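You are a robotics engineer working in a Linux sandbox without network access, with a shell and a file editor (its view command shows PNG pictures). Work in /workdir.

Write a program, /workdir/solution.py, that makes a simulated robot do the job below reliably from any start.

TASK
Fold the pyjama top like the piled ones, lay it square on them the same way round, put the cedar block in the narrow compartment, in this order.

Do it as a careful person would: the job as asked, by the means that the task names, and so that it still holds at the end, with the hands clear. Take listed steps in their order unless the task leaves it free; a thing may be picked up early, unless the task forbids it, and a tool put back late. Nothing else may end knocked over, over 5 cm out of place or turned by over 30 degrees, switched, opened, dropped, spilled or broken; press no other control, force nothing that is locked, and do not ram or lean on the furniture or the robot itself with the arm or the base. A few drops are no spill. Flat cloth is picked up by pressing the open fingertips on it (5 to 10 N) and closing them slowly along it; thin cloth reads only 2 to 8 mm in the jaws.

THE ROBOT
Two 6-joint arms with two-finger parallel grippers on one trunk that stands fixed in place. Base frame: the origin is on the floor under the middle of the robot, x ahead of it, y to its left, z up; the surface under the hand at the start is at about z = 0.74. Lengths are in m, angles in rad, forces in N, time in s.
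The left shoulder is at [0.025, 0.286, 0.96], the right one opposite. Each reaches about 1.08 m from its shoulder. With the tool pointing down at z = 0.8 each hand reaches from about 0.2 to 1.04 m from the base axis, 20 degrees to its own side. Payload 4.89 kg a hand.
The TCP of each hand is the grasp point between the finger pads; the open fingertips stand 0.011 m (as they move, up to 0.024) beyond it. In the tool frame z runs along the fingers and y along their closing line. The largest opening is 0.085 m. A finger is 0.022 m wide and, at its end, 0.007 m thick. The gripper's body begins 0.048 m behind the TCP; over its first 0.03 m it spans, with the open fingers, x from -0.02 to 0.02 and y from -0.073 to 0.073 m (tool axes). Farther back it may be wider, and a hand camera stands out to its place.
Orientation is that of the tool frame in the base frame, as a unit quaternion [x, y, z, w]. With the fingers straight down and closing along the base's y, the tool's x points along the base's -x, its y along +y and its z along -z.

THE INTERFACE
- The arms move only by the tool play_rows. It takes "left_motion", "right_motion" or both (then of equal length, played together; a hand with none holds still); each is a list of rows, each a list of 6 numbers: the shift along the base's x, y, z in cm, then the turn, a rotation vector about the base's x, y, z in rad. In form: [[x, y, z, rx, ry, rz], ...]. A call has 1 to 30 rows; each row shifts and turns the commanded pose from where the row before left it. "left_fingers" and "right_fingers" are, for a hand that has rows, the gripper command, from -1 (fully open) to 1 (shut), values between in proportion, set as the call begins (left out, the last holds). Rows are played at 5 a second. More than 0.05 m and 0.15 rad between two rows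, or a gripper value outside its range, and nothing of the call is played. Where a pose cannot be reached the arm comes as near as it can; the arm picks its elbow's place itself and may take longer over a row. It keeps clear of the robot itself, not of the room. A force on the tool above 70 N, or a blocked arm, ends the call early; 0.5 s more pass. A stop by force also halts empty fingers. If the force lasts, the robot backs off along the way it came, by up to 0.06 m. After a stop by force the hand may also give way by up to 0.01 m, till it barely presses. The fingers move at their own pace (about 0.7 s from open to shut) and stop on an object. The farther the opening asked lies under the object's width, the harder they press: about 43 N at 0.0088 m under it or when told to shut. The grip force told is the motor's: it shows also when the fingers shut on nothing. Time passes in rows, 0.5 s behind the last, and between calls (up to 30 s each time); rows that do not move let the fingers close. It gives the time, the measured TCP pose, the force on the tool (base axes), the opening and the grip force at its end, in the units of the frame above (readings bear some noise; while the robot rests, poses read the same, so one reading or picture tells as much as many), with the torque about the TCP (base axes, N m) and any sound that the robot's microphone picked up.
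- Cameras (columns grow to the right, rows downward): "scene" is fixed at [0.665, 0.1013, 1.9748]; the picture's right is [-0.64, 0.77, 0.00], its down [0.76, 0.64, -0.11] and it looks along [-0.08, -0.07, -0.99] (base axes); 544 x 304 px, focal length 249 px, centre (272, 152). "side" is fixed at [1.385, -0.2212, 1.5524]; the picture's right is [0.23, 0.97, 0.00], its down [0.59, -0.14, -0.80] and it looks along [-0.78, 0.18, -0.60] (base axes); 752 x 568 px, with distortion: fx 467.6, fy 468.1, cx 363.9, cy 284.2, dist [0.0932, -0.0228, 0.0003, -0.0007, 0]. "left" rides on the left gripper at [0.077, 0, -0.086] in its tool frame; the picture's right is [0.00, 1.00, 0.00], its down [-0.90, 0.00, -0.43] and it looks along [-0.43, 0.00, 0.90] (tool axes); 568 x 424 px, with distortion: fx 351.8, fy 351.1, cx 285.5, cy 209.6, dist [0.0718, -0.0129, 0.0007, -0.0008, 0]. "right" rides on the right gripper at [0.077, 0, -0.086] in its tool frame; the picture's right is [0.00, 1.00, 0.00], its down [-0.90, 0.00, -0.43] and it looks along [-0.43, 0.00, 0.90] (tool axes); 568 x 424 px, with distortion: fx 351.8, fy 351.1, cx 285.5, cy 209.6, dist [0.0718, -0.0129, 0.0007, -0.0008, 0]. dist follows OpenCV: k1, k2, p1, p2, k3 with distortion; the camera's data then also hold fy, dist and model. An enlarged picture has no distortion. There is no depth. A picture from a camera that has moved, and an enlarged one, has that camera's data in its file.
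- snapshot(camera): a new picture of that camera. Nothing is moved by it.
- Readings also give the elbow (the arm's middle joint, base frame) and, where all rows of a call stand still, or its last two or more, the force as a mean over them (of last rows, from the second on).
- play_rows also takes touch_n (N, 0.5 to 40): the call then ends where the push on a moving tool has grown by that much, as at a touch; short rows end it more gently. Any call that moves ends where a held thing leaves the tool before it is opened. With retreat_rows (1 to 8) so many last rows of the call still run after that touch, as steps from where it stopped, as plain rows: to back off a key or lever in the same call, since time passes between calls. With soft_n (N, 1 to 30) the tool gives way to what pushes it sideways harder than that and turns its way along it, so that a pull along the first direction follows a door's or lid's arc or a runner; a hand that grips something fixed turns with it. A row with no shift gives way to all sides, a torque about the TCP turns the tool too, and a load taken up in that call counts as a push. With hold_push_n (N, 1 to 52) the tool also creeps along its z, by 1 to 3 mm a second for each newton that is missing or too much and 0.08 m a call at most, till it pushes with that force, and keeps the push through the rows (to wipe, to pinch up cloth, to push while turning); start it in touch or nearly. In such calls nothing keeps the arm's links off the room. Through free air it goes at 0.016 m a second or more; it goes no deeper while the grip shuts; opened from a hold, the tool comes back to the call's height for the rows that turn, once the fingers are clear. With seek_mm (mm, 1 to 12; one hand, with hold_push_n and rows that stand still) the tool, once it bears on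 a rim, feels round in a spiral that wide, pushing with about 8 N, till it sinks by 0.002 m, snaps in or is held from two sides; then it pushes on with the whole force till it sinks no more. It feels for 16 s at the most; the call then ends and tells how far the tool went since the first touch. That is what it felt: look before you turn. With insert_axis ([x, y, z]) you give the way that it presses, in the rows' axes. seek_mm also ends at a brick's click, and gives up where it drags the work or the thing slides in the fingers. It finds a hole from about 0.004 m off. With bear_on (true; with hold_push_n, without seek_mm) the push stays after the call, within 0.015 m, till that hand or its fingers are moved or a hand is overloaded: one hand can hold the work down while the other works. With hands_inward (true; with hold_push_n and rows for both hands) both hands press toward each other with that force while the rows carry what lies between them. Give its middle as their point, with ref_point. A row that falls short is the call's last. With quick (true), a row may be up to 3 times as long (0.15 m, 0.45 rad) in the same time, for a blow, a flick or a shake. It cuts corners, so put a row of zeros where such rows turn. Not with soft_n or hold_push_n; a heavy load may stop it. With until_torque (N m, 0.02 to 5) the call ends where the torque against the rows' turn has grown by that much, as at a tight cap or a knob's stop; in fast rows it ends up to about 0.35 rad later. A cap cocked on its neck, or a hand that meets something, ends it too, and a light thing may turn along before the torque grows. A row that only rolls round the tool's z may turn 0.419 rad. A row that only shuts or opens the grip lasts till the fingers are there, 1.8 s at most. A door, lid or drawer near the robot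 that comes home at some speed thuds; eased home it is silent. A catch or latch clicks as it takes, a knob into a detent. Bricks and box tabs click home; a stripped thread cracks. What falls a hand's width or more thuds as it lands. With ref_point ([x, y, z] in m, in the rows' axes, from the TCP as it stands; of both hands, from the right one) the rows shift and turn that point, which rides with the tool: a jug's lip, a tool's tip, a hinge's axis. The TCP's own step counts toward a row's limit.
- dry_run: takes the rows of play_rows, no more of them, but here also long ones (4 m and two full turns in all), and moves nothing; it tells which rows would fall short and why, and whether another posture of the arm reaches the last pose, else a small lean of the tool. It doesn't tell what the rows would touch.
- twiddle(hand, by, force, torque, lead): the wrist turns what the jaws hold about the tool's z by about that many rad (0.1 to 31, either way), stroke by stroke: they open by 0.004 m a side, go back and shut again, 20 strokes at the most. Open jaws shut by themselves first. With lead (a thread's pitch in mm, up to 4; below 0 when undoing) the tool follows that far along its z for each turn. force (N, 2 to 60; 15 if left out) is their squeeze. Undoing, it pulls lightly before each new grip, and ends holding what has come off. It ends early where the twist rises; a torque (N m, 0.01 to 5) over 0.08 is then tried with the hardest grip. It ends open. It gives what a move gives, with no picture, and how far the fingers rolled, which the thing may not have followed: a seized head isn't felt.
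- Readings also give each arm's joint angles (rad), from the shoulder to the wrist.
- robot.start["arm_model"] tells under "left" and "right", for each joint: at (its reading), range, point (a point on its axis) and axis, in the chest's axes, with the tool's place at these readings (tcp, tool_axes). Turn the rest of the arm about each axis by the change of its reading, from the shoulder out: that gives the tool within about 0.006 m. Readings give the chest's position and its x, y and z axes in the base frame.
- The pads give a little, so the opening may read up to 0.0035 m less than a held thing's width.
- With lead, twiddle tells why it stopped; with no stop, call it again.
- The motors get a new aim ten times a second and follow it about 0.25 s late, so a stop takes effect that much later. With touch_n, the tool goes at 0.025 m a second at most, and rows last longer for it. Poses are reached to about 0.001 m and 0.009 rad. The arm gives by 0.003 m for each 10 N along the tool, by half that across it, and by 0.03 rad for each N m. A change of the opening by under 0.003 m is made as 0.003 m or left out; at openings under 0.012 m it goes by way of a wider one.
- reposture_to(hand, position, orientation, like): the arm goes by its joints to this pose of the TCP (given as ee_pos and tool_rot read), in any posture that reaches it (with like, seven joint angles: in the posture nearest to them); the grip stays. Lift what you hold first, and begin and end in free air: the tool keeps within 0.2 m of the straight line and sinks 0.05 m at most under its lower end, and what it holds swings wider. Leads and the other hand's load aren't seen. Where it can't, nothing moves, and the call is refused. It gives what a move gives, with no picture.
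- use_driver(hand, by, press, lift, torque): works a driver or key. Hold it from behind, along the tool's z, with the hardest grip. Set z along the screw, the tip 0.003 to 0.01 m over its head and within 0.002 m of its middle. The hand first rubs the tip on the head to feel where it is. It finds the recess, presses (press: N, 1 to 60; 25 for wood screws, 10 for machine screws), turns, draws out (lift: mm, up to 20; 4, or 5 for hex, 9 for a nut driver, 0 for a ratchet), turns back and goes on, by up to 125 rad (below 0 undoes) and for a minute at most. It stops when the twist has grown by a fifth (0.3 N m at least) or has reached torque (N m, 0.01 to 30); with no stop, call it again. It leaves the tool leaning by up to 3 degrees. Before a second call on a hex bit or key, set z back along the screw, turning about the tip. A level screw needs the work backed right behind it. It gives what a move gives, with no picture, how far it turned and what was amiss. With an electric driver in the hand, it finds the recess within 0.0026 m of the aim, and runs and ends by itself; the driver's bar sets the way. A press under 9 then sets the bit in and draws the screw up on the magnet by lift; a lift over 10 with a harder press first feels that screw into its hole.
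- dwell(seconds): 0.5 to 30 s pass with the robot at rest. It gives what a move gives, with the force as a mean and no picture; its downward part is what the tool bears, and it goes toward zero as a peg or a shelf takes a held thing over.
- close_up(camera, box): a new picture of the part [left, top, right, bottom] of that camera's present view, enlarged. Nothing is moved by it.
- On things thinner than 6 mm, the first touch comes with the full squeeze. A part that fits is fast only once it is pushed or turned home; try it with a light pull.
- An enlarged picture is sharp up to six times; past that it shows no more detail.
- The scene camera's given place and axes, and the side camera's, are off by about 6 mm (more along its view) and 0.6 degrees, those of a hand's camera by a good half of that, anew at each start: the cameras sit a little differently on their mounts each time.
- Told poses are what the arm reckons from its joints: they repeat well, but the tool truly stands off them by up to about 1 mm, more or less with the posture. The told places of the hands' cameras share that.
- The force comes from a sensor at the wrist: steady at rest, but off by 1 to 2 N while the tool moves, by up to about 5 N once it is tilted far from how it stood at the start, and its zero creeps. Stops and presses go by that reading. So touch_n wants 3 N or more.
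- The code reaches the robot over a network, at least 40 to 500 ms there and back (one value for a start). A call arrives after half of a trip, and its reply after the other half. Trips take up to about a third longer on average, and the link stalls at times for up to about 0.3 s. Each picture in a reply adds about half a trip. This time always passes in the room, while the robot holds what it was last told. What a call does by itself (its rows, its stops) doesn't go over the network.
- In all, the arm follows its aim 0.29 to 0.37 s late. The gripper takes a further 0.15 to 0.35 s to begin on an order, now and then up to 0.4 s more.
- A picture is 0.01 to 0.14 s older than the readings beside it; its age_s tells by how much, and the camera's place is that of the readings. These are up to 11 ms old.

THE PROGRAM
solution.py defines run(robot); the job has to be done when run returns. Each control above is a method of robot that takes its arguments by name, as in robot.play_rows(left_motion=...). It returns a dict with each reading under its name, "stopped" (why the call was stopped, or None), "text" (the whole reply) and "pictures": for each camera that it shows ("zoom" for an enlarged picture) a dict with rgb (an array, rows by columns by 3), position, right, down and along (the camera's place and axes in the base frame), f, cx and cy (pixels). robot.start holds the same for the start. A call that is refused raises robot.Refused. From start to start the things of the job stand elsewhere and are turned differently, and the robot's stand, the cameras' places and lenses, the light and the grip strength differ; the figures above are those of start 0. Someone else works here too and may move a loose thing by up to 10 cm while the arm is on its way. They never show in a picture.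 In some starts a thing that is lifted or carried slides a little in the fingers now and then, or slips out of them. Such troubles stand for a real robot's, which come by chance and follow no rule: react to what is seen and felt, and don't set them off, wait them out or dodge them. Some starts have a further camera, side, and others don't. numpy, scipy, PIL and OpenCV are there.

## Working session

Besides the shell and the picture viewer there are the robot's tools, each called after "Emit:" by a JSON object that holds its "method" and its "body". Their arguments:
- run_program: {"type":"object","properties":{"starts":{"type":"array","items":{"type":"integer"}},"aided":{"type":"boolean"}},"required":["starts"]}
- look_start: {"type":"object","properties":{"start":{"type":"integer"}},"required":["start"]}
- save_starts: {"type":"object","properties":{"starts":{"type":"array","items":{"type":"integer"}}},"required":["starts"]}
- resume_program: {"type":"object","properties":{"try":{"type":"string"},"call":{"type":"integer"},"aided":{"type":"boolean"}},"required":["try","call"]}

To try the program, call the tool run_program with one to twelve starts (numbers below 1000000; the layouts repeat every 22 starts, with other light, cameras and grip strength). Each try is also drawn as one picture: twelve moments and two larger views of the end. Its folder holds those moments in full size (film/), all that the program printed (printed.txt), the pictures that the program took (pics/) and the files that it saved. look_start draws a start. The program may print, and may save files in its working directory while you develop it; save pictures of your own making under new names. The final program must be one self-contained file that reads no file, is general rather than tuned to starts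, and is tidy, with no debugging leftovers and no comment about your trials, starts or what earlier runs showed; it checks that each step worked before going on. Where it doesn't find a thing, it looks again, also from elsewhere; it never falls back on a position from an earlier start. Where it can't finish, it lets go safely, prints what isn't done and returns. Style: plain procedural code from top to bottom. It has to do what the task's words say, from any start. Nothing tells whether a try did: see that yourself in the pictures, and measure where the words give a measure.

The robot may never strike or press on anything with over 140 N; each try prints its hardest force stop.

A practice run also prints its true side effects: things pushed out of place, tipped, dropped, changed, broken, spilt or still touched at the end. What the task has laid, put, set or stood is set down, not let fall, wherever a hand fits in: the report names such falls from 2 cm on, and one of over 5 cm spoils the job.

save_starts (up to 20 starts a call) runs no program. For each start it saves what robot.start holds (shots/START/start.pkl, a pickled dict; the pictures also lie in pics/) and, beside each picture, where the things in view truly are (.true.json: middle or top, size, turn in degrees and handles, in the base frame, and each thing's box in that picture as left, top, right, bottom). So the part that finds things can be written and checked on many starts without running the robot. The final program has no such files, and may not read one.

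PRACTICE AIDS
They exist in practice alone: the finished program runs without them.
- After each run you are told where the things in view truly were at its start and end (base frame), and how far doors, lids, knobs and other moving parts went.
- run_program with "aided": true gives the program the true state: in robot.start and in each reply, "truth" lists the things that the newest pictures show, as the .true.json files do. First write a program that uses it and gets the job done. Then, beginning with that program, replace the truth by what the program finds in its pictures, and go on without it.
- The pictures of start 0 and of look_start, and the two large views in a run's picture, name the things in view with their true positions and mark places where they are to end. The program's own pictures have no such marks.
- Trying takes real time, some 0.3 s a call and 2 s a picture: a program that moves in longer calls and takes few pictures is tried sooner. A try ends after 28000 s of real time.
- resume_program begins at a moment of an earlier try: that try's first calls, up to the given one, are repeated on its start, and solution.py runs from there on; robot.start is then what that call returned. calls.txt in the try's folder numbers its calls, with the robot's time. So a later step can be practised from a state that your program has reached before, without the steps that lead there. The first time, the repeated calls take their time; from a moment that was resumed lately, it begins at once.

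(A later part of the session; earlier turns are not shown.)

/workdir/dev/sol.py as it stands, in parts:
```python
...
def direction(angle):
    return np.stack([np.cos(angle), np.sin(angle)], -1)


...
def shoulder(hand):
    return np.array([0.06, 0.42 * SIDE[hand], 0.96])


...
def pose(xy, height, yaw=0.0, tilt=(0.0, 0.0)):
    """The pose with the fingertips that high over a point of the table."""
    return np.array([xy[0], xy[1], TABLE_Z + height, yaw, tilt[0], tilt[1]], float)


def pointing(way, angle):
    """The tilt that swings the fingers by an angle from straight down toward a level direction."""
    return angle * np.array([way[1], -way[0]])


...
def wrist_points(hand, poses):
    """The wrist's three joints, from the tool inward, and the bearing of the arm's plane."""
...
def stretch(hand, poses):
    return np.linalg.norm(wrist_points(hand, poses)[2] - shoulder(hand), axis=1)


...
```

```bash
cd /workdir; cat src/75_stack.py src/80_block.py src/90_run.py src/95_dbg.py dev/variants.py dev/build.py
```

```text
# ---------------------------------------------------------------- the tray and its pile

TRAY_SIZE, TRAY_HEIGHT = np.array([0.33, 0.22]), 0.022
PILE_SIZE, PILE_HEIGHT = np.array([0.225, 0.185]), 0.048
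PILE_OUTLINE = np.array([[-0.07, 0.09], [0.0, 0.087], [0.09, 0.083], [0.106, 0.06], [0.11, 0.0]])
COMPARTMENT, COMPARTMENT_SIZE, COMPARTMENT_FLOOR = np.array([-0.124, 0.0]), np.array([0.064, 0.2]), 0.006


def mirrored(half):
    """Evenly spaced points on a line and on its mirror image beyond the x axis."""
    return np.vstack([along_line(np.asarray(half) * mirror, 0.005) for mirror in BOTH_SIDES])


def fit_outline(mask, line, frame):
    """The frame, near a guess, in which a line lies on the outline of the mask's largest region."""
    blobs = regions(opened(mask, 3), 0.01)
    if not blobs:
        return None
    depth = cv2.GaussianBlur(signed_distance(ndimage.binary_fill_holes(blobs[0])), (0, 0), 0.8)
    frame = fit_line(depth, line, fit_line(depth, line, frame, 0.01))
    dbg('fit', frame, np.percentile(np.abs(map_values(depth, to_table(frame, line))), [50, 70, 95])) #DBG
    return frame if np.percentile(np.abs(map_values(depth, to_table(frame, line))), 70) < 0.005 else None


def cloth_colour(view):
    return view["seen"] & (view["yellow"] > 0.5) & (view["red"] < view["yellow"])


def locate_tray():
    """Measure the tray by its end with the narrow compartment. The x of its frame runs toward the pile."""
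    x, y = TRAY_SIZE / 2
    rim = np.vstack([mirrored([[-0.02, y], [0.02 - x, y]]), mirrored([[-x, y - 0.02], [-x, 0.0]])])
    for turn in (0.0, 0.5, -0.5):
        tray = state["tray"][0]
        picture = look_at(at_height(to_table(tray, (-0.11, 0)), TABLE_Z + TRAY_HEIGHT), 0.42, turn)
        dump('tray', [picture]) #DBG
        view = top_view([picture], TABLE_Z + TRAY_HEIGHT)
        around = map_polygon(box_corners(tray, TRAY_SIZE, 0.03)) & map_polygon(box_corners(*state["table"], -0.004))
        tray = fit_outline(view["seen"] & around & (view["red"] + view["yellow"] > 0.27), rim, tray)
        if tray is not None and view["seen"][map_polygon(to_table(tray, rectangle(-x - 0.004, -0.1, -0.08, 0.08)))].all():
            state["tray"] = tray, TRAY_SIZE
            map_free_space()
            return tray
        look_round(("tray",))
    raise Failed("the tray cannot be made out")


def print_place(view, pile):
    """The middle, in the pile's frame, and the area of the white print on whatever lies uppermost there."""
    within = view["seen"] & map_polygon(box_corners(pile, PILE_SIZE, -0.008))
    level = np.median(view["bright"][within])
    white = mask_points(opened(within & (view["yellow"] < 0.2) & (view["red"] < 0.1) & (view["bright"] > level), 3))
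    return (to_frame(pile, white.mean(0)) if len(white) else np.zeros(2)), len(white) * MAP_CELL ** 2


def locate_pile():
    """Measure the pile. The x of its frame runs from the collars toward the folded ends."""
    for turn in (0.0, 0.5, -0.5):
        tray = locate_tray()
        pile = np.r_[to_table(tray, (0.044, 0)), tray[2]]
        picture = look_at(at_height(pile[:2], TABLE_Z + PILE_HEIGHT), 0.46, turn)
        dump('pile', [picture]) #DBG
        view = top_view([picture], TABLE_Z + PILE_HEIGHT - 0.006)
        pile = fit_outline(cloth_colour(view) & map_polygon(box_corners(*state["tray"], 0.02)), mirrored(PILE_OUTLINE), pile)
        if pile is not None:
            state["pile"], state["print"] = pile, print_place(view, pile)
            dbg('tray', tray, np.degrees(wrap(tray[2])) + 90, 'pile', pile, np.degrees(wrap(pile[2])) + 90, state["print"]) #DBG
            return pile
    raise Failed("the pile cannot be made out")


def slide_tray(goal):
    """Take the tray by its rim at the narrow compartment and slide it until it stands in that frame."""
    rim = (0.004 - TRAY_SIZE[0] / 2, 0)
    for _ in range(3):
        tray = locate_tray()
        if np.linalg.norm(tray[:2] - goal[:2]) < 0.012 and abs(wrap(tray[2] - goal[2])) < 0.06:
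            return
        hand = nearer_hand(tray)
        yaw = yaws_for(tray[2])[0]
        grip = grip_pose(hand, to_table(tray, rim), 0.011, yaw)
        travel({hand: grip + RAISED}, {hand: 0.045})
        move({hand: [grip + [0, 0, 0.02, 0, 0, 0]]})
        if not move({hand: [grip]}, step=0.005, touch_n=6):
            hold_still([hand], 1, {hand: 0.0})
            hs('rim', [hand]) #DBG
            if 0.002 < opening(hand) < 0.014:
                end = grip_pose(hand, to_table(goal, rim), 0.011, yaw + wrap(goal[2] - tray[2]))
                move({hand: [end]}, step=0.005, touch_n=20)
                hs('slid', [hand]) #DBG
                state["tray"] = tray + np.r_[measured_pose(hand)[:2] - grip[:2], 0], TRAY_SIZE
            hold_still([hand], 1, {hand: 0.035})
        move({hand: [shifted(hand, z=0.12)]})
    raise Failed("the tray does not slide")


def plan_laying(spots, closing, pile, end, height):
    """Plan how the packet is hung from two spots on its folded end and laid on the pile, that end last."""
    half, sides = np.linalg.norm(spots[0] - spots[1]) / 2 + 0.003, np.sign(np.cos(pile[2]))
    route = ((end - 0.3, 0.3), (end - 0.28, 0.225), (end - 0.12, PILE_HEIGHT + 0.075), (end, PILE_HEIGHT + 0.014))
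    if min(spare_reach(h, to_table(pile, (end, sides * SIDE[h] * half)), route[-1][1], 0.55) for h in HANDS) < 0:
        raise Failed("the pile is too far away for both hands")

    def plans(grips, order):
        turn, further = line_turn(grips, pile, sides), {}
        for hand, grip in grips.items():
            lift = [pose(grip[:2] - back * direction(closing), height + z, grip[3]) for back, z in ((0.02, 0.1), (0.15, 0.21))]
            lay = [pose(to_table(pile, (x, sides * SIDE[hand] * half)), z, grip[3] + turn) for x, z in route]
            further[hand] = np.array(lift + [pose(lift[-1][:2], 0.3, grip[3])] + lay)
        yield further, 0.0

    return two_hand_grips(spots, [closing] * 2, plans, height)


def tray_place_for(spots, closing):
    """Where the tray has to stand, drawn along its length no farther than need be, for both hands to reach the pile."""
    tray, pile, options = state["tray"][0], state["pile"], []
    for draw in [0.0] + list(np.arange(0.04, 0.29, 0.02)):
        shift = np.r_[-draw * direction(tray[2]), 0]
        try:
            options.append((plan_laying(spots, closing, pile + shift, 0.105, 0.005)[0], tray + shift))
        except Failed:
            continue
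        if options[-1][0] > 0.015:
            break
    if not options:
        raise Failed("both hands cannot reach the pile")
    dbg('tray place', max(options, key=lambda option: option[0]), tray) #DBG
    return max(options, key=lambda option: option[0])[1]


def lay_packet(spots, closing, pile, length, height):
    """Hang the packet from its folded end and lay it on the pile, which turns its collar to the top."""
    _, grips, further = plan_laying(spots, closing, pile, length / 2 - 0.016, height)
    pinch(grips, FOLD_PINCH)
    move({h: p[:4] for h, p in further.items()}, step=0.03)
    check_hold(HANDS)
    dsnap('carry', r=110) #DBG
    move({h: p[4:] for h, p in further.items()}, step=0.025)
    hs('down') #DBG
    dbg('lean', [np.linalg.norm(measured_pose(h)[4:]) for h in HANDS]) #DBG
    let_go(HANDS, width=0.03)


def stack_top(cloth, frame, length):
    spots = end_spots(cloth, frame, length, 0.018)
    home = locate_tray()
    place = tray_place_for(spots, frame[2])
    moved = np.linalg.norm(place[:2] - home[:2]) > 0.01
    if moved:
        say("drawing the tray nearer")
        slide_tray(place)
    pile = locate_pile()
    cloth, frame, length = look_at_packet(frame)
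    lay_packet(end_spots(cloth, frame, length, 0.018), frame[2], pile, length, 0.005)
    check_on_pile()
    if moved:
        say("pushing the tray back")
        slide_tray(home)


def check_on_pile():
    pile = state["pile"]
    pictures = [look_at(at_height(pile[:2], TABLE_Z + PILE_HEIGHT + 0.02), 0.46, turn) for turn in (0.0, 0.7, -0.7)]
    dump('stack', pictures) #DBG
    view = top_view(pictures[:1], TABLE_Z + PILE_HEIGHT + 0.018) #DBG
    show('stack', view, [box_corners(pile, PILE_SIZE)], {'print': np.zeros(MAP_SHAPE, bool), 'points': pile[None, :2]}, 0.17) #DBG
    dbg('on pile', print_place(view, pile), truth(), truth('folded pyjama top')) #DBG
    dsnap('done', at=np.r_[pile[:2], 0.79], r=60) #DBG


# ---------------------------------------------------------------- the cedar block

BLOCK_SIZE, BLOCK_HEIGHT = np.array([0.07, 0.038]), 0.022
CARRY_HEIGHT = 0.038


def block_in(picture, base):
    """The frame of the block, standing at that height, if the picture shows all of it."""
    view = top_view([picture], TABLE_Z + base + BLOCK_HEIGHT / 2)
    red, yellow = (cv2.GaussianBlur(view[k], (0, 0), 0.7) for k in ("red", "yellow"))
    cedar = view["seen"] & map_polygon(box_corners(*state["table"], 0.01)) & (red > 0.36) & (red - yellow > 0.06)
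    for blob in regions(opened(ndimage.binary_fill_holes(cedar), 5), 0.0015):
        frame, size = bounding_box(mask_points(blob))
        dbg('block', frame, size) #DBG
        if np.abs(size - BLOCK_SIZE - 0.002).max() < 0.013 and view["seen"][map_polygon(box_corners(frame, size, 0.003))].all():
            return frame
    return None


def find_block():
    for turn in (0.0, 0.6, -0.6):
        picture = look_at(at_height(state["block"][0][:2], TABLE_Z), 0.4, turn)
        dump('block', [picture]) #DBG
        frame = block_in(picture, 0.0)
        if frame is not None:
            state["block"] = frame, BLOCK_SIZE
            return frame
        look_round(("block",))
    raise Failed("the cedar block is not to be seen")


def block_grip(hand, frame):
    """How to take the block: by its ends where the hand has room beside the tray, else by its sides."""
    knuckles = to_table(frame, rectangle(-0.075, 0.075, -0.02, 0.02))
    beyond_tray = np.abs(to_frame(state["tray"][0], along_line(knuckles, 0.01, True))) - TRAY_SIZE / 2
    by_ends = beyond_tray.max(1).min() > 0.0
    yaws = yaws_for(frame[2] + (0 if by_ends else np.pi / 2))
    yaw = min(yaws, key=lambda y: abs(y - heading(frame[:2] - shoulder(hand)[:2])))
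    return grip_pose(hand, frame[:2], -0.002 if by_ends else 0.004, yaw), by_ends


def pick_block():
    """Take the block. Returns the hand, its pose on the block and whether it has it by the ends."""
    frame = find_block()
    for _ in range(5):
        hand = nearer_hand(frame)
        grip, by_ends = block_grip(hand, frame)
        travel({hand: grip + RAISED}, {hand: OPEN})
        seen = block_in(snapshot(hand), 0.0)
        if seen is not None and np.linalg.norm(seen[:2] - frame[:2]) < 0.006 and abs(wrap(seen[2] - frame[2], np.pi)) < 0.15:
            break
        frame = find_block() if seen is None else seen
    else:
        raise Failed("the cedar block does not stay in one place")
    move({hand: [grip + [0, 0, 0.034, 0, 0, 0]]}, fingers={hand: OPEN if by_ends else 0.06})
    if move({hand: [grip]}, step=0.005, touch_n=6):
        raise Failed("a finger met something beside the cedar block")
    width = BLOCK_SIZE[0 if by_ends else 1]
    hold_still([hand], 1, {hand: width - 0.008})
    hs('block', [hand]) #DBG
    move({hand: [grip + [0, 0, CARRY_HEIGHT, 0, 0, 0]]}, step=0.015)
    hs('block', [hand]) #DBG
    if abs(opening(hand) - width + 0.001) > 0.0045:
        raise Failed("the cedar block is not in the fingers")
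    return hand, grip, by_ends


def set_block(hand, grip, via, place, closing, floor):
    """Carry the held block low by way of a point and set it down at a place, the fingers closing along a direction."""
    yaw = min(yaws_for(closing), key=lambda y: abs(y - grip[3]) + abs(y - heading(place - shoulder(hand)[:2])))
    height = grip[2] - TABLE_Z
    goal = pose(place, height + floor, yaw, to_table([0, 0, yaw - grip[3]], grip[4:]))
    above = pose(place, height + CARRY_HEIGHT, yaw, goal[4:])
    move({hand: [pose(via, height + CARRY_HEIGHT, grip[3], grip[4:]), above]}, step=0.025)
    touched = move({hand: [goal - [0, 0, 0.008, 0, 0, 0]]}, step=0.003, touch_n=4)
    hs('set %s' % touched, [hand]) #DBG
    if measured_pose(hand)[2] > goal[2] + 0.008:
        raise Failed("the cedar block came to rest too high")
    hold_still([hand], 1, {hand: min(OPEN, opening(hand) + 0.016)})
    move({hand: [shifted(hand, z=0.15)]}, step=0.03)


def block_is_home():
    tray = state["tray"][0]
    picture = look_at(at_height(to_table(tray, COMPARTMENT), TABLE_Z), 0.35)
    dump('home', [picture]) #DBG
    frame = block_in(picture, COMPARTMENT_FLOOR)
    if frame is None:
        return False
    state["block"] = frame, BLOCK_SIZE
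    corners = to_frame(tray, box_corners(frame, BLOCK_SIZE)) - COMPARTMENT
    return bool((np.abs(corners) < COMPARTMENT_SIZE / 2 + 0.002).all())


def store_block():
    for _ in range(6):
        try:
            tray = locate_tray()
            hand, grip, by_ends = pick_block()
            try:
                if by_ends:
                    via = to_table(tray, (COMPARTMENT[0], to_frame(tray, grip[:2])[1]))
                    set_block(hand, grip, via, to_table(tray, COMPARTMENT), tray[2] + np.pi / 2, COMPARTMENT_FLOOR)
                else:
                    set_block(hand, grip, grip[:2], grip[:2], tray[2] + np.pi / 2, 0.0)
            except Failed:
                if BLOCK_SIZE[1] - 0.005 < opening(hand) < BLOCK_SIZE[0] + 0.004:
                    move({hand: [shifted(hand, z=0.02)]})
                    set_block(hand, grip, grip[:2], grip[:2], grip[3] + np.pi / 2, 0.0)
                raise
            if by_ends and block_is_home():
                return
        except Failed as trouble:
            say(f"once more: {trouble}")
            move({h: [shifted(h, z=0.12)] for h in HANDS})
    raise Failed("the cedar block is not in the narrow compartment")


def run(robot):
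    state.clear()
    state.update(robot=robot, reading=robot.start, mounts={}, table_tint={}, shut={h: False for h in HANDS})
    dinit() #DBG
    look_round()
    calibrate_cameras()
    locate_pile()
    choose_beds()
    for attempt in range(VAR.get('folds', 2)):
        try:
            stack_top(*fold_top(*spread_top()))
            break
        except Failed as trouble:
            say(f"folding anew: {trouble}")
            put_down()
            if 'would not' in str(trouble): break
    store_block()
    travel({h: rest_pose(h) for h in HANDS})

import os, pickle, time, re
np.set_printoptions(precision=4, suppress=True, linewidth=250, legacy='1.25')
VAR = {'relax': 0.008, 'shoulder': np.array([0.042, 0.128]), 'lean': 0.5}
D = {'n': 0, 't0': time.time()}
def dinit():
    m = re.search(r'start(\d+)', os.getcwd()); D['start'] = int(m.group(1)) if m else -1
    exec(open('/workdir/dev/variants.py').read(), globals())
def dbg(*a):
    print('[%4.0f %5.1f]' % (time.time() - D['t0'], state['reading']['time']), *a, file=open('log.txt', 'a') if 'start' in D else None)
say = dbg
def dump(name, obj):
    if 'start' not in D: return
    D['n'] += 1
    def pack(o):
        if isinstance(o, dict) and 'rgb' in o:
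            return dict(o, rgb=cv2.imencode('.png', o['rgb'])[1].tobytes(), clear=cv2.imencode('.png', o['clear'])[1].tobytes())
        if isinstance(o, dict): return {k: pack(v) for k, v in o.items()}
        if isinstance(o, (list, tuple)): return [pack(v) for v in o]
        return o
    st = {k: v for k, v in state.items() if k not in ('robot', 'room', 'reading')}
    st['reading'] = {k: v for k, v in state['reading'].items() if k != 'pictures'}
    pickle.dump((pack(obj), pack(st)), open('d%02d_%s.pkl' % (D['n'], name), 'wb'))
def load(path):
    def unpack(o):
        if isinstance(o, dict) and 'rgb' in o:
            return dict(o, rgb=cv2.imdecode(np.frombuffer(o['rgb'], np.uint8), 1), clear=cv2.imdecode(np.frombuffer(o['clear'], np.uint8), 0))
        if isinstance(o, dict): return {k: unpack(v) for k, v in o.items()}
        if isinstance(o, list): return [unpack(v) for v in o]
        return o
    obj, st = pickle.load(open(path, 'rb')); state.update(unpack(st))
    if 'table' in state: map_free_space()
    return unpack(obj)
def render(view, lines=(), cloth=None, half=0.33):
    g = view['bright'] * 135; im = np.dstack([g * np.exp(-view['yellow']), g, g * np.exp(view['red'] - 0.1)])
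    im = np.clip(im * view['seen'][..., None], 0, 255).astype(np.uint8)
    if cloth is not None: im[cloth['print']] = (255, 0, 255)
    im = cv2.resize(im, None, fx=2, fy=2, interpolation=cv2.INTER_CUBIC)
    for l in lines: cv2.polylines(im, [np.round(map_cells(l)[:, ::-1] * 2 + 0.5).astype(np.int32)], True, (0, 0, 255), 1)
    if cloth is not None:
        c = (map_cells((cloth['points'].min(0) + cloth['points'].max(0)) / 2) * 2).astype(int); n = int(half * 1000)
        im = np.pad(im, ((n, n), (n, n), (0, 0)))[c[0]:c[0] + 2 * n, c[1]:c[1] + 2 * n]
    return im
def show(name, view, lines=(), cloth=None, half=0.33):
    if 'start' in D: cv2.imwrite('v%02d_%s.jpg' % (D['n'], name), render(view, lines, cloth, half))
def dsnap(name, at=None, r=None):
    if not VAR.get('snaps', True): return
    D['n'] += 1
    if 'side' not in D:
        try: D['side'] = dict(state['robot'].snapshot(camera='side')['pictures']['side'], camera='side')
        except Exception: D['side'] = None
    p = D['side']
    if p is None: return
    pts = [measured_pose(h)[:3] for h in HANDS if opening(h) < 0.06] or [[0.6, 0, 0.8]]
    if at is not None: pts = [at]
    uv = project(p, np.array(pts)); z = max(q[2] for q in pts)
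    c = uv.mean(0); r = r or 90 + 250 * (z - 0.74); c[1] += r * 0.4 * (z > 0.9); H, W = p['rgb'].shape[:2]
    box = [max(0, c[0] - r * 1.3), max(0, c[1] - r), min(W, c[0] + r * 1.3), min(H, c[1] + r)]
    try: rgb = state['robot'].close_up(camera='side', box=[float(b) for b in box])['pictures']['zoom']['rgb']
    except Exception as e: return dbg('dsnap', e)
    cv2.imwrite('v%02d_%s.jpg' % (D['n'], name), rgb[:, :, ::-1])
def resume(robot, path):
    state.clear(); state.update(robot=robot, reading=robot.start, mounts={}, table_tint={}, shut={h: False for h in HANDS}); dinit()
    obj = load('/workdir/runs/' + path); state['reading'] = robot.dwell(seconds=0.5)
    return obj
def truth(name='yellow pyjama top'):
    t = state.get('truth') or []
    t = t['things'] if isinstance(t, dict) else t
    return [{k: v for k, v in x.items() if k not in ('box', 'name')} for x in t if x['name'] == name]
_snapshot = snapshot
def snapshot(camera):
    reply = state['robot'].snapshot(camera=camera); state['truth'] = reply.get('truth')
    return tagged(reply['pictures'][camera], camera)
def hs(tag, hands=HANDS):
    dbg(tag, *['%s z%.1f w%.1f F%s' % (h[0], 1000 * (measured_pose(h)[2] - TABLE_Z), 1000 * opening(h), state['reading'][h + '_contact_force']) for h in hands])
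def truth1():
    t = truth()
    return {k: t[0][k] for k in ('top_z', 'lies_open')} if t else None
VAR['rounds'] = 10
VAR['folds'] = 1
import glob, sys
final = sys.argv[1:] == ['final']
text = ''.join(open(f).read() for f in sorted(glob.glob('/workdir/src/*.py')) if not (final and 'dbg' in f))
if final: text = ''.join(l for l in text.splitlines(True) if not l.rstrip().endswith('#DBG'))
else: open('/workdir/dev/sol.py', 'w').write(text)
if not final:
    for f in sys.argv[1:]: text += '\n' + open(f).read()
compile(text, 'solution.py', 'exec')
open('/workdir/solution.py', 'w').write(text)
```

```bash
cd /workdir; cat dev/e_tray.py; grep -v -e grips -e "fit " runs/016_start11/log.txt | cut -c1-260; grep -v -e grips -e "fit " runs/016_start5/log.txt | cut -c1-260; cat dev/layouts.py | head -40
```

```text
def run(robot):
    state.clear()
    state.update(robot=robot, reading=robot.start, mounts={}, table_tint={}, shut={h: False for h in HANDS})
    dinit()
    look_round(); calibrate_cameras(); locate_pile(); choose_beds()
    dbg(truth('linen tray'), truth('folded pyjama top'))
    if D['start'] == 15:
        travel({h: rest_pose(h) for h in HANDS})
        for hand in ('right',):
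          for bearing in (0.0, 0.55, 1.0):
            for lean in (0, 0.25, 0.5):
                for z in (0.01, 0.12, 0.3):
                    ok = []
                    for r in np.arange(0.2, 0.45, 0.03):
                        g = pose(shoulder(hand)[:2] + r * direction(bearing), z, 1.57, pointing(direction(0.0), lean)); now = measured_pose(hand)
                        R = orientation(np.array([now, g])); tcp = np.array([now, g])[:, :3] - TIP * R.apply([0, 0, 1.0])
                        t = robot.dry_run(right_motion=[list(100 * (tcp[1] - tcp[0])) + list((R[1] * R[0].inv()).as_rotvec())])['text']
                        inner = wrist_points(hand, g[None])[2][0] - shoulder(hand)
                        ok.append('%.2f%s' % (np.hypot(*inner[:2]), 'x' if 'short' in t and 'no row' not in t.lower() else '.'))
                        if (bearing, lean, z) == (0.0, 0.5, 0.01): dbg(t[:300])
                    dbg(bearing, lean, z, *ok)
    bed = state['bed']; spots = to_table(bed, [0.215, 0.072] * BOTH_SIDES)
    home = locate_tray()
    place = tray_place_for(spots, bed[2])
    slide_tray(place); locate_pile(); dbg(truth('linen tray'), truth('folded pyjama top'))
    slide_tray(home); locate_pile(); dbg(truth('linen tray'), truth('folded pyjama top'))
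    store_block()
    travel({h: rest_pose(h) for h in HANDS})
[  13   5.7] {'table': (array([ 0.5997, -0.1321, -1.5678]), array([1.2024, 0.7685])), 'tray': (array([ 0.4332, -0.4774,  3.0648]), array([0.3376, 0.2293])), 'top': (array([ 0.682 ,  0.379 , -1.1071]), array([0.2129, 0.178 ])), 'block': (array([ 0.4147, -0.6603
[  30  16.4] left camera: 100 points agree on its mount
[  30  16.4] mount left [ 2.4769 -2.4673 -0.2977 -1.4058  3.0782  3.2786] 363 35
[  30  16.4] right camera: 184 points agree on its mount
[  30  16.4] mount right [-2.5246 -3.08    0.5981 -1.318  -1.6117  1.8665] 552 57
[  38  21.6] tray [ 0.4323 -0.4782  3.0613] 265.40151508839745 pile [ 0.3825 -0.474   3.0585] 265.23697644206186 (array([ 0.0519, -0.01  ]), 0.00294)
[  38  21.6] bed options 1 0.12814374653474292
[  38  21.6] beds [0.3375 0.     0.    ] [0.5    0.     1.5708]
[  38  21.6] [{'centre': [0.431, -0.479, 0.751], 'size': [0.22, 0.33, 0.022], 'yaw': -94.0, 'tilt': 0, 'foot_top_z': [0.74, 0.762]}] [{'centre': [0.388, -0.472, 0.777], 'size': [0.189, 0.229, 0.021], 'yaw': -93.0, 'tilt': 0, 'foot_top_z': [0.767, 0.788]}, {'ce
[  41  23.7] tray place (0.015987072896907924, array([ 0.5523, -0.488 ,  3.061 ])) [ 0.4327 -0.4783  3.061 ]
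[  50  33.4] rim r z10.2 w5.9 F[0.0, -0.1, 1.2]
[  58  39.1] slid r z10.3 w5.9 F[-2.4, -0.5, 0.6]
[  68  48.5] tray [ 0.5523 -0.4876  3.0549] 265.0300282184306 pile [ 0.5025 -0.4834  3.0501] 264.76063063421134 (array([ 0.0526, -0.0116]), 0.00282)
[  68  48.5] [{'centre': [0.551, -0.489, 0.751], 'size': [0.22, 0.33, 0.022], 'yaw': -95.0, 'tilt': 0, 'foot_top_z': [0.74, 0.762]}] [{'centre': [0.508, -0.482, 0.777], 'size': [0.189, 0.229, 0.021], 'yaw': -94.0, 'tilt': 0, 'foot_top_z': [0.767, 0.788]}, {'ce
[  76  58.9] rim r z10.8 w5.9 F[-0.4, 0.0, 0.9]
[  84  64.4] slid r z10.8 w5.9 F[2.5, -0.1, 0.6]
[  95  73.3] tray [ 0.433  -0.4772  3.0511] 264.8124612485613 pile [ 0.3828 -0.473   3.053 ] 264.9239994385611 (array([ 0.0521, -0.0105]), 0.002928)
[  95  73.3] [{'centre': [0.432, -0.478, 0.751], 'size': [0.22, 0.33, 0.022], 'yaw': -95.0, 'tilt': 0, 'foot_top_z': [0.74, 0.762]}] [{'centre': [0.388, -0.471, 0.777], 'size': [0.189, 0.229, 0.021], 'yaw': -94.0, 'tilt': 0, 'foot_top_z': [0.767, 0.788]}, {'ce
[ 100  77.4] block [ 0.4134 -0.6627 -0.3985] [0.0715 0.0394]
[ 103  80.6] block [ 0.4113 -0.6629 -0.4049] [0.0725 0.0446]
[ 107  86.1] block r z-2.3 w69.8 F[0.0, 0.3, 0.9]
[ 108  87.4] block r z35.9 w69.8 F[0.0, -0.2, -0.3]
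[ 115  95.6] set True r z3.9 w69.8 F[0.5, 0.0, 2.2]
[ 119 100.2] block [ 0.5596 -0.488   1.4841] [0.0731 0.0432]
[   9   5.5] {'table': (array([ 0.596 ,  0.081 , -1.5708]), array([1.21 , 0.768])), 'tray': (array([0.7743, 0.4426, 0.0461]), array([0.3441, 0.2261])), 'top': (array([ 0.5429, -0.4037, -0.8067]), array([0.2274, 0.1729])), 'block': (array([ 0.7716,  0.6279, -0.
[  28  18.1] left camera: 239 points agree on its mount
[  28  18.1] mount left [-3.0648 -1.0987 -1.4731  1.0952  0.8293  2.371 ] 452 75
[  28  18.1] right camera: 206 points agree on its mount
[  28  18.1] mount right [-0.2745 -0.6092  0.5987  2.3933 -0.4898 -1.2542] 394 167
[  35  24.4] tray [0.7661 0.4401 0.0497] 92.84553303926789 pile [0.8101 0.4396 0.0653] 93.74219127064028 (array([ 0.057 , -0.0099]), 0.0024879999999999998)
[  35  24.4] bed options 1 0.1336418146928204
[  35  24.4] beds [0.7625 0.     3.1416] [ 0.5     0.     -1.5708]
[  35  24.4] [{'centre': [0.766, 0.439, 0.751], 'size': [0.22, 0.33, 0.022], 'yaw': 93.0, 'tilt': 0, 'foot_top_z': [0.74, 0.762]}] [{'centre': [0.809, 0.438, 0.777], 'size': [0.189, 0.229, 0.021], 'yaw': 94.0, 'tilt': 0, 'foot_top_z': [0.767, 0.788]}, {'centre
[  40  26.6] tray place (0.03371681469282042, array([0.566 , 0.4297, 0.0507])) [0.7658 0.4398 0.0507]
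[  48  37.0] rim l z11.3 w5.9 F[-0.7, 0.1, 0.2]
[  63  46.7] slid l z11.4 w5.9 F[2.3, 0.7, -0.1]
[  75  56.7] tray [0.568  0.4262 0.0402] 92.30157445601462 pile [0.6131 0.4264 0.0541] 93.10140941949604 (array([ 0.0562, -0.0096]), 0.002588)
[  75  56.7] [{'centre': [0.567, 0.426, 0.751], 'size': [0.22, 0.33, 0.022], 'yaw': 93.0, 'tilt': 0, 'foot_top_z': [0.74, 0.762]}] [{'centre': [0.611, 0.425, 0.777], 'size': [0.189, 0.229, 0.021], 'yaw': 94.0, 'tilt': 0, 'foot_top_z': [0.767, 0.788]}, {'centre
[  84  67.6] rim l z11.6 w5.9 F[-0.5, 0.6, 0.8]
[ 101  77.5] slid l z11.3 w5.9 F[-1.8, -0.2, 0.4]
[ 111  87.5] tray [0.7659 0.4403 0.0501] 92.8686386556124 pile [0.8108 0.4402 0.0681] 93.90341471973986 (array([ 0.0564, -0.0097]), 0.0025239999999999998)
[ 111  87.5] [{'centre': [0.765, 0.44, 0.751], 'size': [0.22, 0.33, 0.022], 'yaw': 93.0, 'tilt': 0, 'foot_top_z': [0.74, 0.762]}] [{'centre': [0.809, 0.439, 0.777], 'size': [0.189, 0.229, 0.021], 'yaw': 94.0, 'tilt': 0, 'foot_top_z': [0.767, 0.788]}, {'centre'
[ 115  92.2] block [ 0.7703  0.6285 -0.9828] [0.0704 0.0388]
[ 117  94.7] block [ 0.7701  0.6294 -0.9707] [0.0701 0.0421]
[ 121 101.2] block l z-2.1 w70.6 F[-0.2, 0.1, 0.6]
[ 123 102.6] block l z36.2 w70.6 F[-0.1, 0.2, -0.5]
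[ 129 109.9] set True l z3.8 w70.6 F[-0.2, 0.0, 1.7]
[ 134 114.9] block [ 0.641   0.435  -1.5708] [0.07  0.042]
import json,glob,numpy as np
def layout(s):
    T={}
    for f in glob.glob(f'/workdir/shots/{s}/pics/*.true.json'):
        for t in json.load(open(f))['things']:
            n=t['name']
            if n=='folded pyjama top': n+=' up' if t['centre'][2]>0.77 else ' low'
            T[n]=t
    return T
```

```bash
cd /workdir; cat dev/mock.py dev/t_plans.py dev/states.py dev/rv.sh; nproc; free -g
```

```text
import sys; sys.path.insert(0,'/workdir/dev')
import sol
from sol import *
from layouts import layout
class Mock:
    def __init__(s):
        s.r={'time':0.0,'stopped':None}
        for h in HANDS:
            s.r[h+'_ee_pos']=np.array([0.55,0.3*SIDE[h],1.08]); s.r[h+'_tool_rot']=np.array([0,1.,0,0]); s.r[h+'_grip_width']=0.085; s.r[h+'_contact_force']=np.array([0,0,7.])
        s.start=dict(s.r); s.log=[]
    def play_rows(s,**k):
        for h in HANDS:
            if h+'_motion' in k:
                rows=np.array(k[h+'_motion']); assert len(rows)<=30
                assert np.linalg.norm(rows[:,:3],axis=1).max()<5 and np.linalg.norm(rows[:,3:],axis=1).max()<0.15,(rows)
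                R=Rotation.from_quat(s.r[h+'_tool_rot']); p=s.r[h+'_ee_pos']
                for r in rows: p=p+r[:3]/100; R=Rotation.from_rotvec(r[3:])*R
                s.r[h+'_ee_pos']=p; s.r[h+'_tool_rot']=R.as_quat(); n=len(rows)
                if h+'_fingers' in k: s.r[h+'_grip_width']=max(0.003,(1-k[h+'_fingers'])/2*0.085)
        s.r['time']+=0.2*n+0.7
        return dict(s.r)
def fake_cloth(poly):
    mask=map_polygon(poly); depth=cv2.GaussianBlur(signed_distance(mask),(0,0),0.8); points=mask_points(mask)
    contour=max(cv2.findContours(mask.astype(np.uint8),cv2.RETR_EXTERNAL,cv2.CHAIN_APPROX_NONE)[0],key=len)
    return {'mask':mask,'depth':depth,'points':points,'centre':points.mean(0),'outline':MAP_ORIGIN+MAP_CELL*contour[:,0,::-1],'area':mask.sum()*MAP_CELL**2,'print':np.zeros(MAP_SHAPE,bool),'whole':True,
      'view':{'bright':np.ones(MAP_SHAPE,np.float32)}}
def setup(s):
    T=layout(s); m=Mock(); state.clear(); state.update(robot=m,reading=m.start,mounts={},table_tint={},shut={h:False for h in HANDS})
    return T,m
def scene(s):
    T,m=setup(s)
    c='/workdir/shots/%d/table.pkl'%s
    if not os.path.exists(c):
        st=pickle.load(open('/workdir/shots/%d/start.pkl'%s,'rb')); state['reading']=st
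        p=tagged(st['pictures']['scene'],'scene'); p['clear'][:]=1; learn_table_tint(p); v=top_view([p])
        pickle.dump(find_things(v)['table'],open(c,'wb')); state['reading']=m.start
    tb=pickle.load(open(c,'rb')); 
    far=box_corners(*tb)[:,0].max(); tb=(np.array([far-0.385,tb[0][1],np.pi/2]),np.array([1.21,0.77]))
    state['table']=tb
    C=T['narrow compartment']; a=wrap(np.radians(C['yaw']-90)); tray=np.r_[C['top'][:2]+0.124*direction(a),a]; state['tray']=(tray,TRAY_SIZE)
    state['pile']=np.r_[to_table(tray,(0.044,0)),a]
    if 'folded pyjama top up' in T: P=T['folded pyjama top up']; state['pile']=np.r_[P['centre'][:2],wrap(np.radians(P['yaw']-90))]
    B=T['cedar block']; state['block']=(np.r_[B['centre'][:2],np.radians(B['yaw'])],BLOCK_SIZE)
    state['top']=(np.r_[T['yellow pyjama top']['centre'][:2],0],np.array([.2,.2]))
    map_free_space(); return T,m
import sys; sys.path.insert(0,'/workdir/dev')
from mock import *
import traceback
VAR['snaps']=False
quiet=lambda *a: None
logs=[]
sol.dbg=lambda *a: logs.append(a); sol.say=quiet
def tryit(name,f):
    logs.clear(); t=time.time()
    try: f(); g=[l for l in logs if l[0]=='grips']; sh=[l for l in logs if l[0]=='short by']
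    except Failed as e: return '%s FAIL(%s)'%(name,str(e)[:22])
    return '%s %s%s'%(name,('%.2f m%.3f'%(max(g[0][1]),g[0][2])) if g else '',' short %.2f'%sh[0][1] if sh else '')
for s in map(int,sys.argv[1:]):
    T,m=scene(s); t0=time.time(); choose_beds(); t0=time.time()-t0; bed=state['bed']; cb=state['cross_bed']
    out=['%.1fs '%t0+'s%d near %.2f pile %s bed %s room %.3f cross %s'%(s,state['table'][0][0]-0.385,state['pile'].round(2),bed.round(2),map_values(state['room'],to_table(bed,along_line(OUTLINE,0.02,True))).min(),cb.round(2))]
    flat=fake_cloth(to_table(bed,OUTLINE)); crossc=fake_cloth(to_table(cb,OUTLINE))
    res=[]
    res.append(tryit('resh',lambda: spread_by_shoulders(flat,bed)))
    res.append(tryit('cross',lambda: spread_by_shoulders(crossc,cb)))
    sf=sol.shows_front; sol.shows_front=lambda c,f: True
    res.append(tryit('crossF',lambda: spread_by_shoulders(crossc,cb)))
    res.append(tryit('bedF',lambda: spread_by_shoulders(flat,bed)))
    sol.shows_front=sf
    res.append(tryit('hem',lambda: spread_by_hem(flat,to_table(bed,HEM_CORNER*BOTH_SIDES),direction(bed[2]))))
    res.append(tryit('s0',lambda: fold_over(plan_side_fold(bed,CUFF,HEM_CORNER))))
    res.append(tryit('s1',lambda: fold_over(plan_side_fold(bed,CUFF*[1,-1],HEM_CORNER*[1,-1]))))
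    res.append(tryit('fh',lambda: fold_over(plan_hem_fold(bed,to_frame(bed,end_spots(fake_cloth(to_table(bed,rectangle(0,LENGTH,-.087,.087))),bed,LENGTH,0.015))))))
    res.append(tryit('lay',lambda: lay_on_pile(fake_cloth(to_table(bed,rectangle(0,0.22,-.09,.09))),bed)))
    print(out[0]); print('    ',' | '.join(res),flush=True)
import sys,glob,os; sys.path.insert(0,'/workdir/dev')
from sol import *
def cached(f):
    c=f.replace('.pkl','.cloth')
    if os.path.exists(c): return pickle.load(open(c,'rb'))
    cl=cloth_in(load(f)); cl.pop('pictures'); cl['view']={k:(v.astype(np.float16) if v.dtype!=bool else v) for k,v in cl['view'].items()}
    pickle.dump(cl,open(c,'wb')); return cl
def tile(cl,lines,text,w=260,half=0.3):
    v={k:(x.astype(np.float32) if x.dtype!=bool else x) for k,x in cl['view'].items()}
    im=render(v,[],cl,half); c=(cl['points'].min(0)+cl['points'].max(0))/2
    im=cv2.resize(im,(w,w),interpolation=cv2.INTER_AREA)
    for k,l in enumerate(lines):
        p=((np.asarray(l)-c)/(2*half)*w+w/2)[:,::-1]
        if len(p)<=2:
            for q in p: cv2.circle(im,tuple(int(x) for x in q),4,(255,0,0),-1)
        else: cv2.polylines(im,[np.round(p*16).astype(np.int32)],True,[(0,0,255),(0,255,0),(255,255,0)][k%3],1,cv2.LINE_AA,4)
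    for k,t in enumerate(text.split('\n')): cv2.putText(im,t,(2,11+12*k),0,0.38,(255,255,255),1)
    return im
def sheet(tiles,cols):
    tiles=list(tiles)
    while len(tiles)%cols: tiles.append(np.zeros_like(tiles[0]))
    cv2.imwrite('/tmp/m.png',np.vstack([np.hstack(tiles[i:i+cols]) for i in range(0,len(tiles),cols)]))
def tops(pattern):
    return [f.replace('/v','/d').replace('.jpg','.pkl') for f in sorted(glob.glob('/workdir/runs/'+pattern+'/v*_top.jpg'))]
def label(f): return f.split('runs/')[1].replace('_start','s').replace('_top.pkl','')
#!/bin/bash
# usage: rv.sh RUN COLS WIDTH PATTERN starts...
r=$1; c=$2; w=$3; p=$4; shift 4
python3 - "$r" "$c" "$w" "$p" "$@" <<'P'
import sys,glob,cv2,numpy as np,re
r,c,w,p,*ss=sys.argv[1:]; c=int(c); w=int(w); rows=[]
ds=[f'/workdir/runs/{r}_start{s}' for s in ss] or sorted(glob.glob(f'/workdir/runs/{r}_*'),key=lambda d:int(re.search(r'start(\d+)',d).group(1)))
tiles=[]
for d in ds:
    fs=[f for f in sorted(glob.glob(d+'/v*.jpg')) if re.search(p.split('@')[0],f.split('/')[-1])]
    if '@' in p: fs=eval('fs['+p.split('@')[1]+']')
    for f in fs:
        im=cv2.imread(f); s=w/max(im.shape[:2]); im=cv2.resize(im,None,fx=s,fy=s,interpolation=cv2.INTER_AREA)
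        t=np.zeros((w,w,3),np.uint8); t[:im.shape[0],:im.shape[1]]=im[:w,:w]
        cv2.putText(t,d.split('start')[-1]+' '+f.split('/')[-1][1:-4],(2,13),0,0.45,(255,255,255),1); tiles.append(t)
    if '@' not in p:
        while len(tiles)%c: tiles.append(np.zeros((w,w,3),np.uint8))
while len(tiles)%c: tiles.append(np.zeros((w,w,3),np.uint8))
cv2.imwrite('/tmp/m.png',np.vstack([np.hstack(tiles[i:i+c]) for i in range(0,len(tiles),c)]))
P
2
               total        used        free      shared  buff/cache   available
Mem:               3           0           3           0           0           3
Swap:              0           0           0
```

```bash
cd /workdir; python3 dev/build.py; cat > /tmp/n.py <<'E'
import sys,re; sys.path.insert(0,'/workdir/dev')
from sol import *
for l in open('/workdir/runs/016_start15/log.txt'):
    m=re.match(r'\[.*?\] ([\d.]+) ([\d.]+) ([\d.]+) (0\.\d\d[x.].*)',l)
    if not m: continue
    b,lean,z=map(float,m.groups()[:3]); toks=m.group(4).split()
    k=max([i for i,t in enumerate(toks) if t[-1]=='x'],default=-1)
    out=[]
    for i in (k,k+1):
        if i<0: continue
        r=0.2+0.03*i
        g=pose(shoulder('right')[:2]+r*direction(b),z,1.57,pointing(direction(0.0),lean))
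        o,mi,inn,be=wrist_points('right',g[None])
        out.append('%s tip%s mid%s in%s st%.3f'%(toks[i][-1],g[:2].round(2),mi[0].round(2),inn[0].round(2),stretch('right',g[None])[0]))
    print(b,lean,z,' | '.join(out))
E
python3 /tmp/n.py
```

```text
0.0 0.0 0.01 x tip[ 0.32 -0.42] mid[ 0.23 -0.37  1.02] in[ 0.17 -0.48  1.02] st0.140 | . tip[ 0.35 -0.42] mid[ 0.26 -0.38  1.02] in[ 0.2  -0.49  1.02] st0.171
0.0 0.0 0.12 x tip[ 0.26 -0.42] mid[ 0.18 -0.36  1.13] in[ 0.1  -0.45  1.13] st0.177 | . tip[ 0.29 -0.42] mid[ 0.21 -0.36  1.13] in[ 0.14 -0.47  1.13] st0.191
0.0 0.0 0.3 x tip[ 0.26 -0.42] mid[ 0.18 -0.36  1.31] in[ 0.1  -0.45  1.31] st0.352 | . tip[ 0.29 -0.42] mid[ 0.21 -0.36  1.31] in[ 0.14 -0.47  1.31] st0.360
0.0 0.25 0.01 x tip[ 0.38 -0.42] mid[ 0.23 -0.37  0.99] in[ 0.17 -0.48  0.99] st0.125 | . tip[ 0.41 -0.42] mid[ 0.26 -0.38  0.99] in[ 0.2  -0.49  0.99] st0.159
0.0 0.25 0.12 x tip[ 0.32 -0.42] mid[ 0.18 -0.36  1.1 ] in[ 0.1  -0.45  1.1 ] st0.149 | . tip[ 0.35 -0.42] mid[ 0.2  -0.36  1.1 ] in[ 0.13 -0.47  1.1 ] st0.164
0.0 0.25 0.3 x tip[ 0.32 -0.42] mid[ 0.18 -0.36  1.28] in[ 0.1  -0.45  1.28] st0.324 | . tip[ 0.35 -0.42] mid[ 0.2  -0.36  1.28] in[ 0.13 -0.47  1.28] st0.331
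0.0 0.5 0.01 x tip[ 0.44 -0.42] mid[ 0.23 -0.37  0.94] in[ 0.17 -0.48  0.94] st0.128 | . tip[ 0.47 -0.42] mid[ 0.26 -0.38  0.94] in[ 0.2  -0.49  0.94] st0.162
0.0 0.5 0.12 x tip[ 0.41 -0.42] mid[ 0.21 -0.37  1.05] in[ 0.13 -0.47  1.05] st0.131 | . tip[ 0.44 -0.42] mid[ 0.23 -0.37  1.05] in[ 0.17 -0.48  1.05] st0.157
0.0 0.5 0.3 x tip[ 0.38 -0.42] mid[ 0.18 -0.36  1.24] in[ 0.1  -0.45  1.24] st0.282 | . tip[ 0.41 -0.42] mid[ 0.21 -0.37  1.23] in[ 0.13 -0.47  1.23] st0.289
0.55 0.0 0.01 x tip[ 0.28 -0.28] mid[ 0.18 -0.29  1.02] in[ 0.19 -0.41  1.02] st0.140 | . tip[ 0.31 -0.27] mid[ 0.21 -0.28  1.02] in[ 0.22 -0.4   1.02] st0.171
0.55 0.0 0.12 x tip[ 0.23 -0.32] mid[ 0.13 -0.3   1.13] in[ 0.11 -0.43  1.13] st0.177 | . tip[ 0.26 -0.3 ] mid[ 0.16 -0.3   1.13] in[ 0.15 -0.42  1.13] st0.191
0.55 0.0 0.3 . tip[ 0.23 -0.32] mid[ 0.13 -0.3   1.31] in[ 0.11 -0.43  1.31] st0.352
0.55 0.25 0.01 x tip[ 0.33 -0.25] mid[ 0.17 -0.27  0.99] in[ 0.19 -0.4   0.99] st0.139 | . tip[ 0.36 -0.24] mid[ 0.2  -0.26  0.99] in[ 0.23 -0.38  0.99] st0.172
0.55 0.25 0.12 x tip[ 0.28 -0.28] mid[ 0.12 -0.29  1.09] in[ 0.13 -0.42  1.09] st0.150 | . tip[ 0.31 -0.27] mid[ 0.14 -0.28  1.1 ] in[ 0.16 -0.41  1.1 ] st0.169
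0.55 0.25 0.3 . tip[ 0.23 -0.32] mid[ 0.07 -0.29  1.28] in[ 0.04 -0.41  1.28] st0.316
0.55 0.5 0.01 x tip[ 0.38 -0.22] mid[ 0.17 -0.25  0.94] in[ 0.21 -0.37  0.94] st0.161 | . tip[ 0.41 -0.21] mid[ 0.2  -0.24  0.94] in[ 0.24 -0.36  0.94] st0.193
0.55 0.5 0.12 x tip[ 0.33 -0.25] mid[ 0.12 -0.27  1.05] in[ 0.15 -0.4   1.05] st0.128 | . tip[ 0.36 -0.24] mid[ 0.14 -0.26  1.05] in[ 0.18 -0.38  1.05] st0.154
0.55 0.5 0.3 x tip[ 0.23 -0.32] mid[ 0.02 -0.28  1.23] in[-0.03 -0.4   1.23] st0.285 | . tip[ 0.26 -0.3 ] mid[ 0.04 -0.29  1.23] in[ 0.03 -0.42  1.23] st0.270
1.0 0.0 0.01 x tip[ 0.22 -0.18] mid[ 0.13 -0.23  1.02] in[ 0.2  -0.34  1.02] st0.171 | . tip[ 0.23 -0.15] mid[ 0.15 -0.21  1.02] in[ 0.22 -0.31  1.02] st0.202
1.0 0.0 0.12 x tip[ 0.17 -0.25] mid[ 0.07 -0.28  1.13] in[ 0.11 -0.4   1.13] st0.177 | . tip[ 0.18 -0.23] mid[ 0.09 -0.27  1.13] in[ 0.14 -0.38  1.13] st0.191
1.0 0.0 0.3 . tip[ 0.17 -0.25] mid[ 0.07 -0.28  1.31] in[ 0.11 -0.4   1.31] st0.352
1.0 0.25 0.01 x tip[ 0.25 -0.13] mid[ 0.11 -0.19  0.99] in[ 0.2  -0.29  0.99] st0.197 | . tip[ 0.27 -0.1 ] mid[ 0.13 -0.17  0.99] in[ 0.22 -0.26  0.99] st0.229
1.0 0.25 0.12 x tip[ 0.18 -0.23] mid[ 0.04 -0.28  1.1 ] in[ 0.11 -0.39  1.1 ] st0.151 | . tip[ 0.2 -0.2] mid[ 0.06 -0.26  1.1 ] in[ 0.13 -0.36  1.1 ] st0.169
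1.0 0.25 0.3 . tip[ 0.17 -0.25] mid[ 0.02 -0.3   1.28] in[ 0.08 -0.41  1.28] st0.319
1.0 0.5 0.01 x tip[ 0.27 -0.1 ] mid[ 0.08 -0.18  0.95] in[ 0.18 -0.25  0.95] st0.208 | . tip[ 0.28 -0.07] mid[ 0.1  -0.15  0.95] in[ 0.2  -0.23  0.95] st0.239
1.0 0.5 0.12 x tip[ 0.2 -0.2] mid[ 0.01 -0.28  1.06] in[ 0.11 -0.35  1.06] st0.133 | . tip[ 0.22 -0.18] mid[ 0.03 -0.25  1.06] in[ 0.13 -0.33  1.06] st0.155
1.0 0.5 0.3 . tip[ 0.17 -0.25] mid[-0.02 -0.32  1.24] in[ 0.07 -0.41  1.24] st0.282
```

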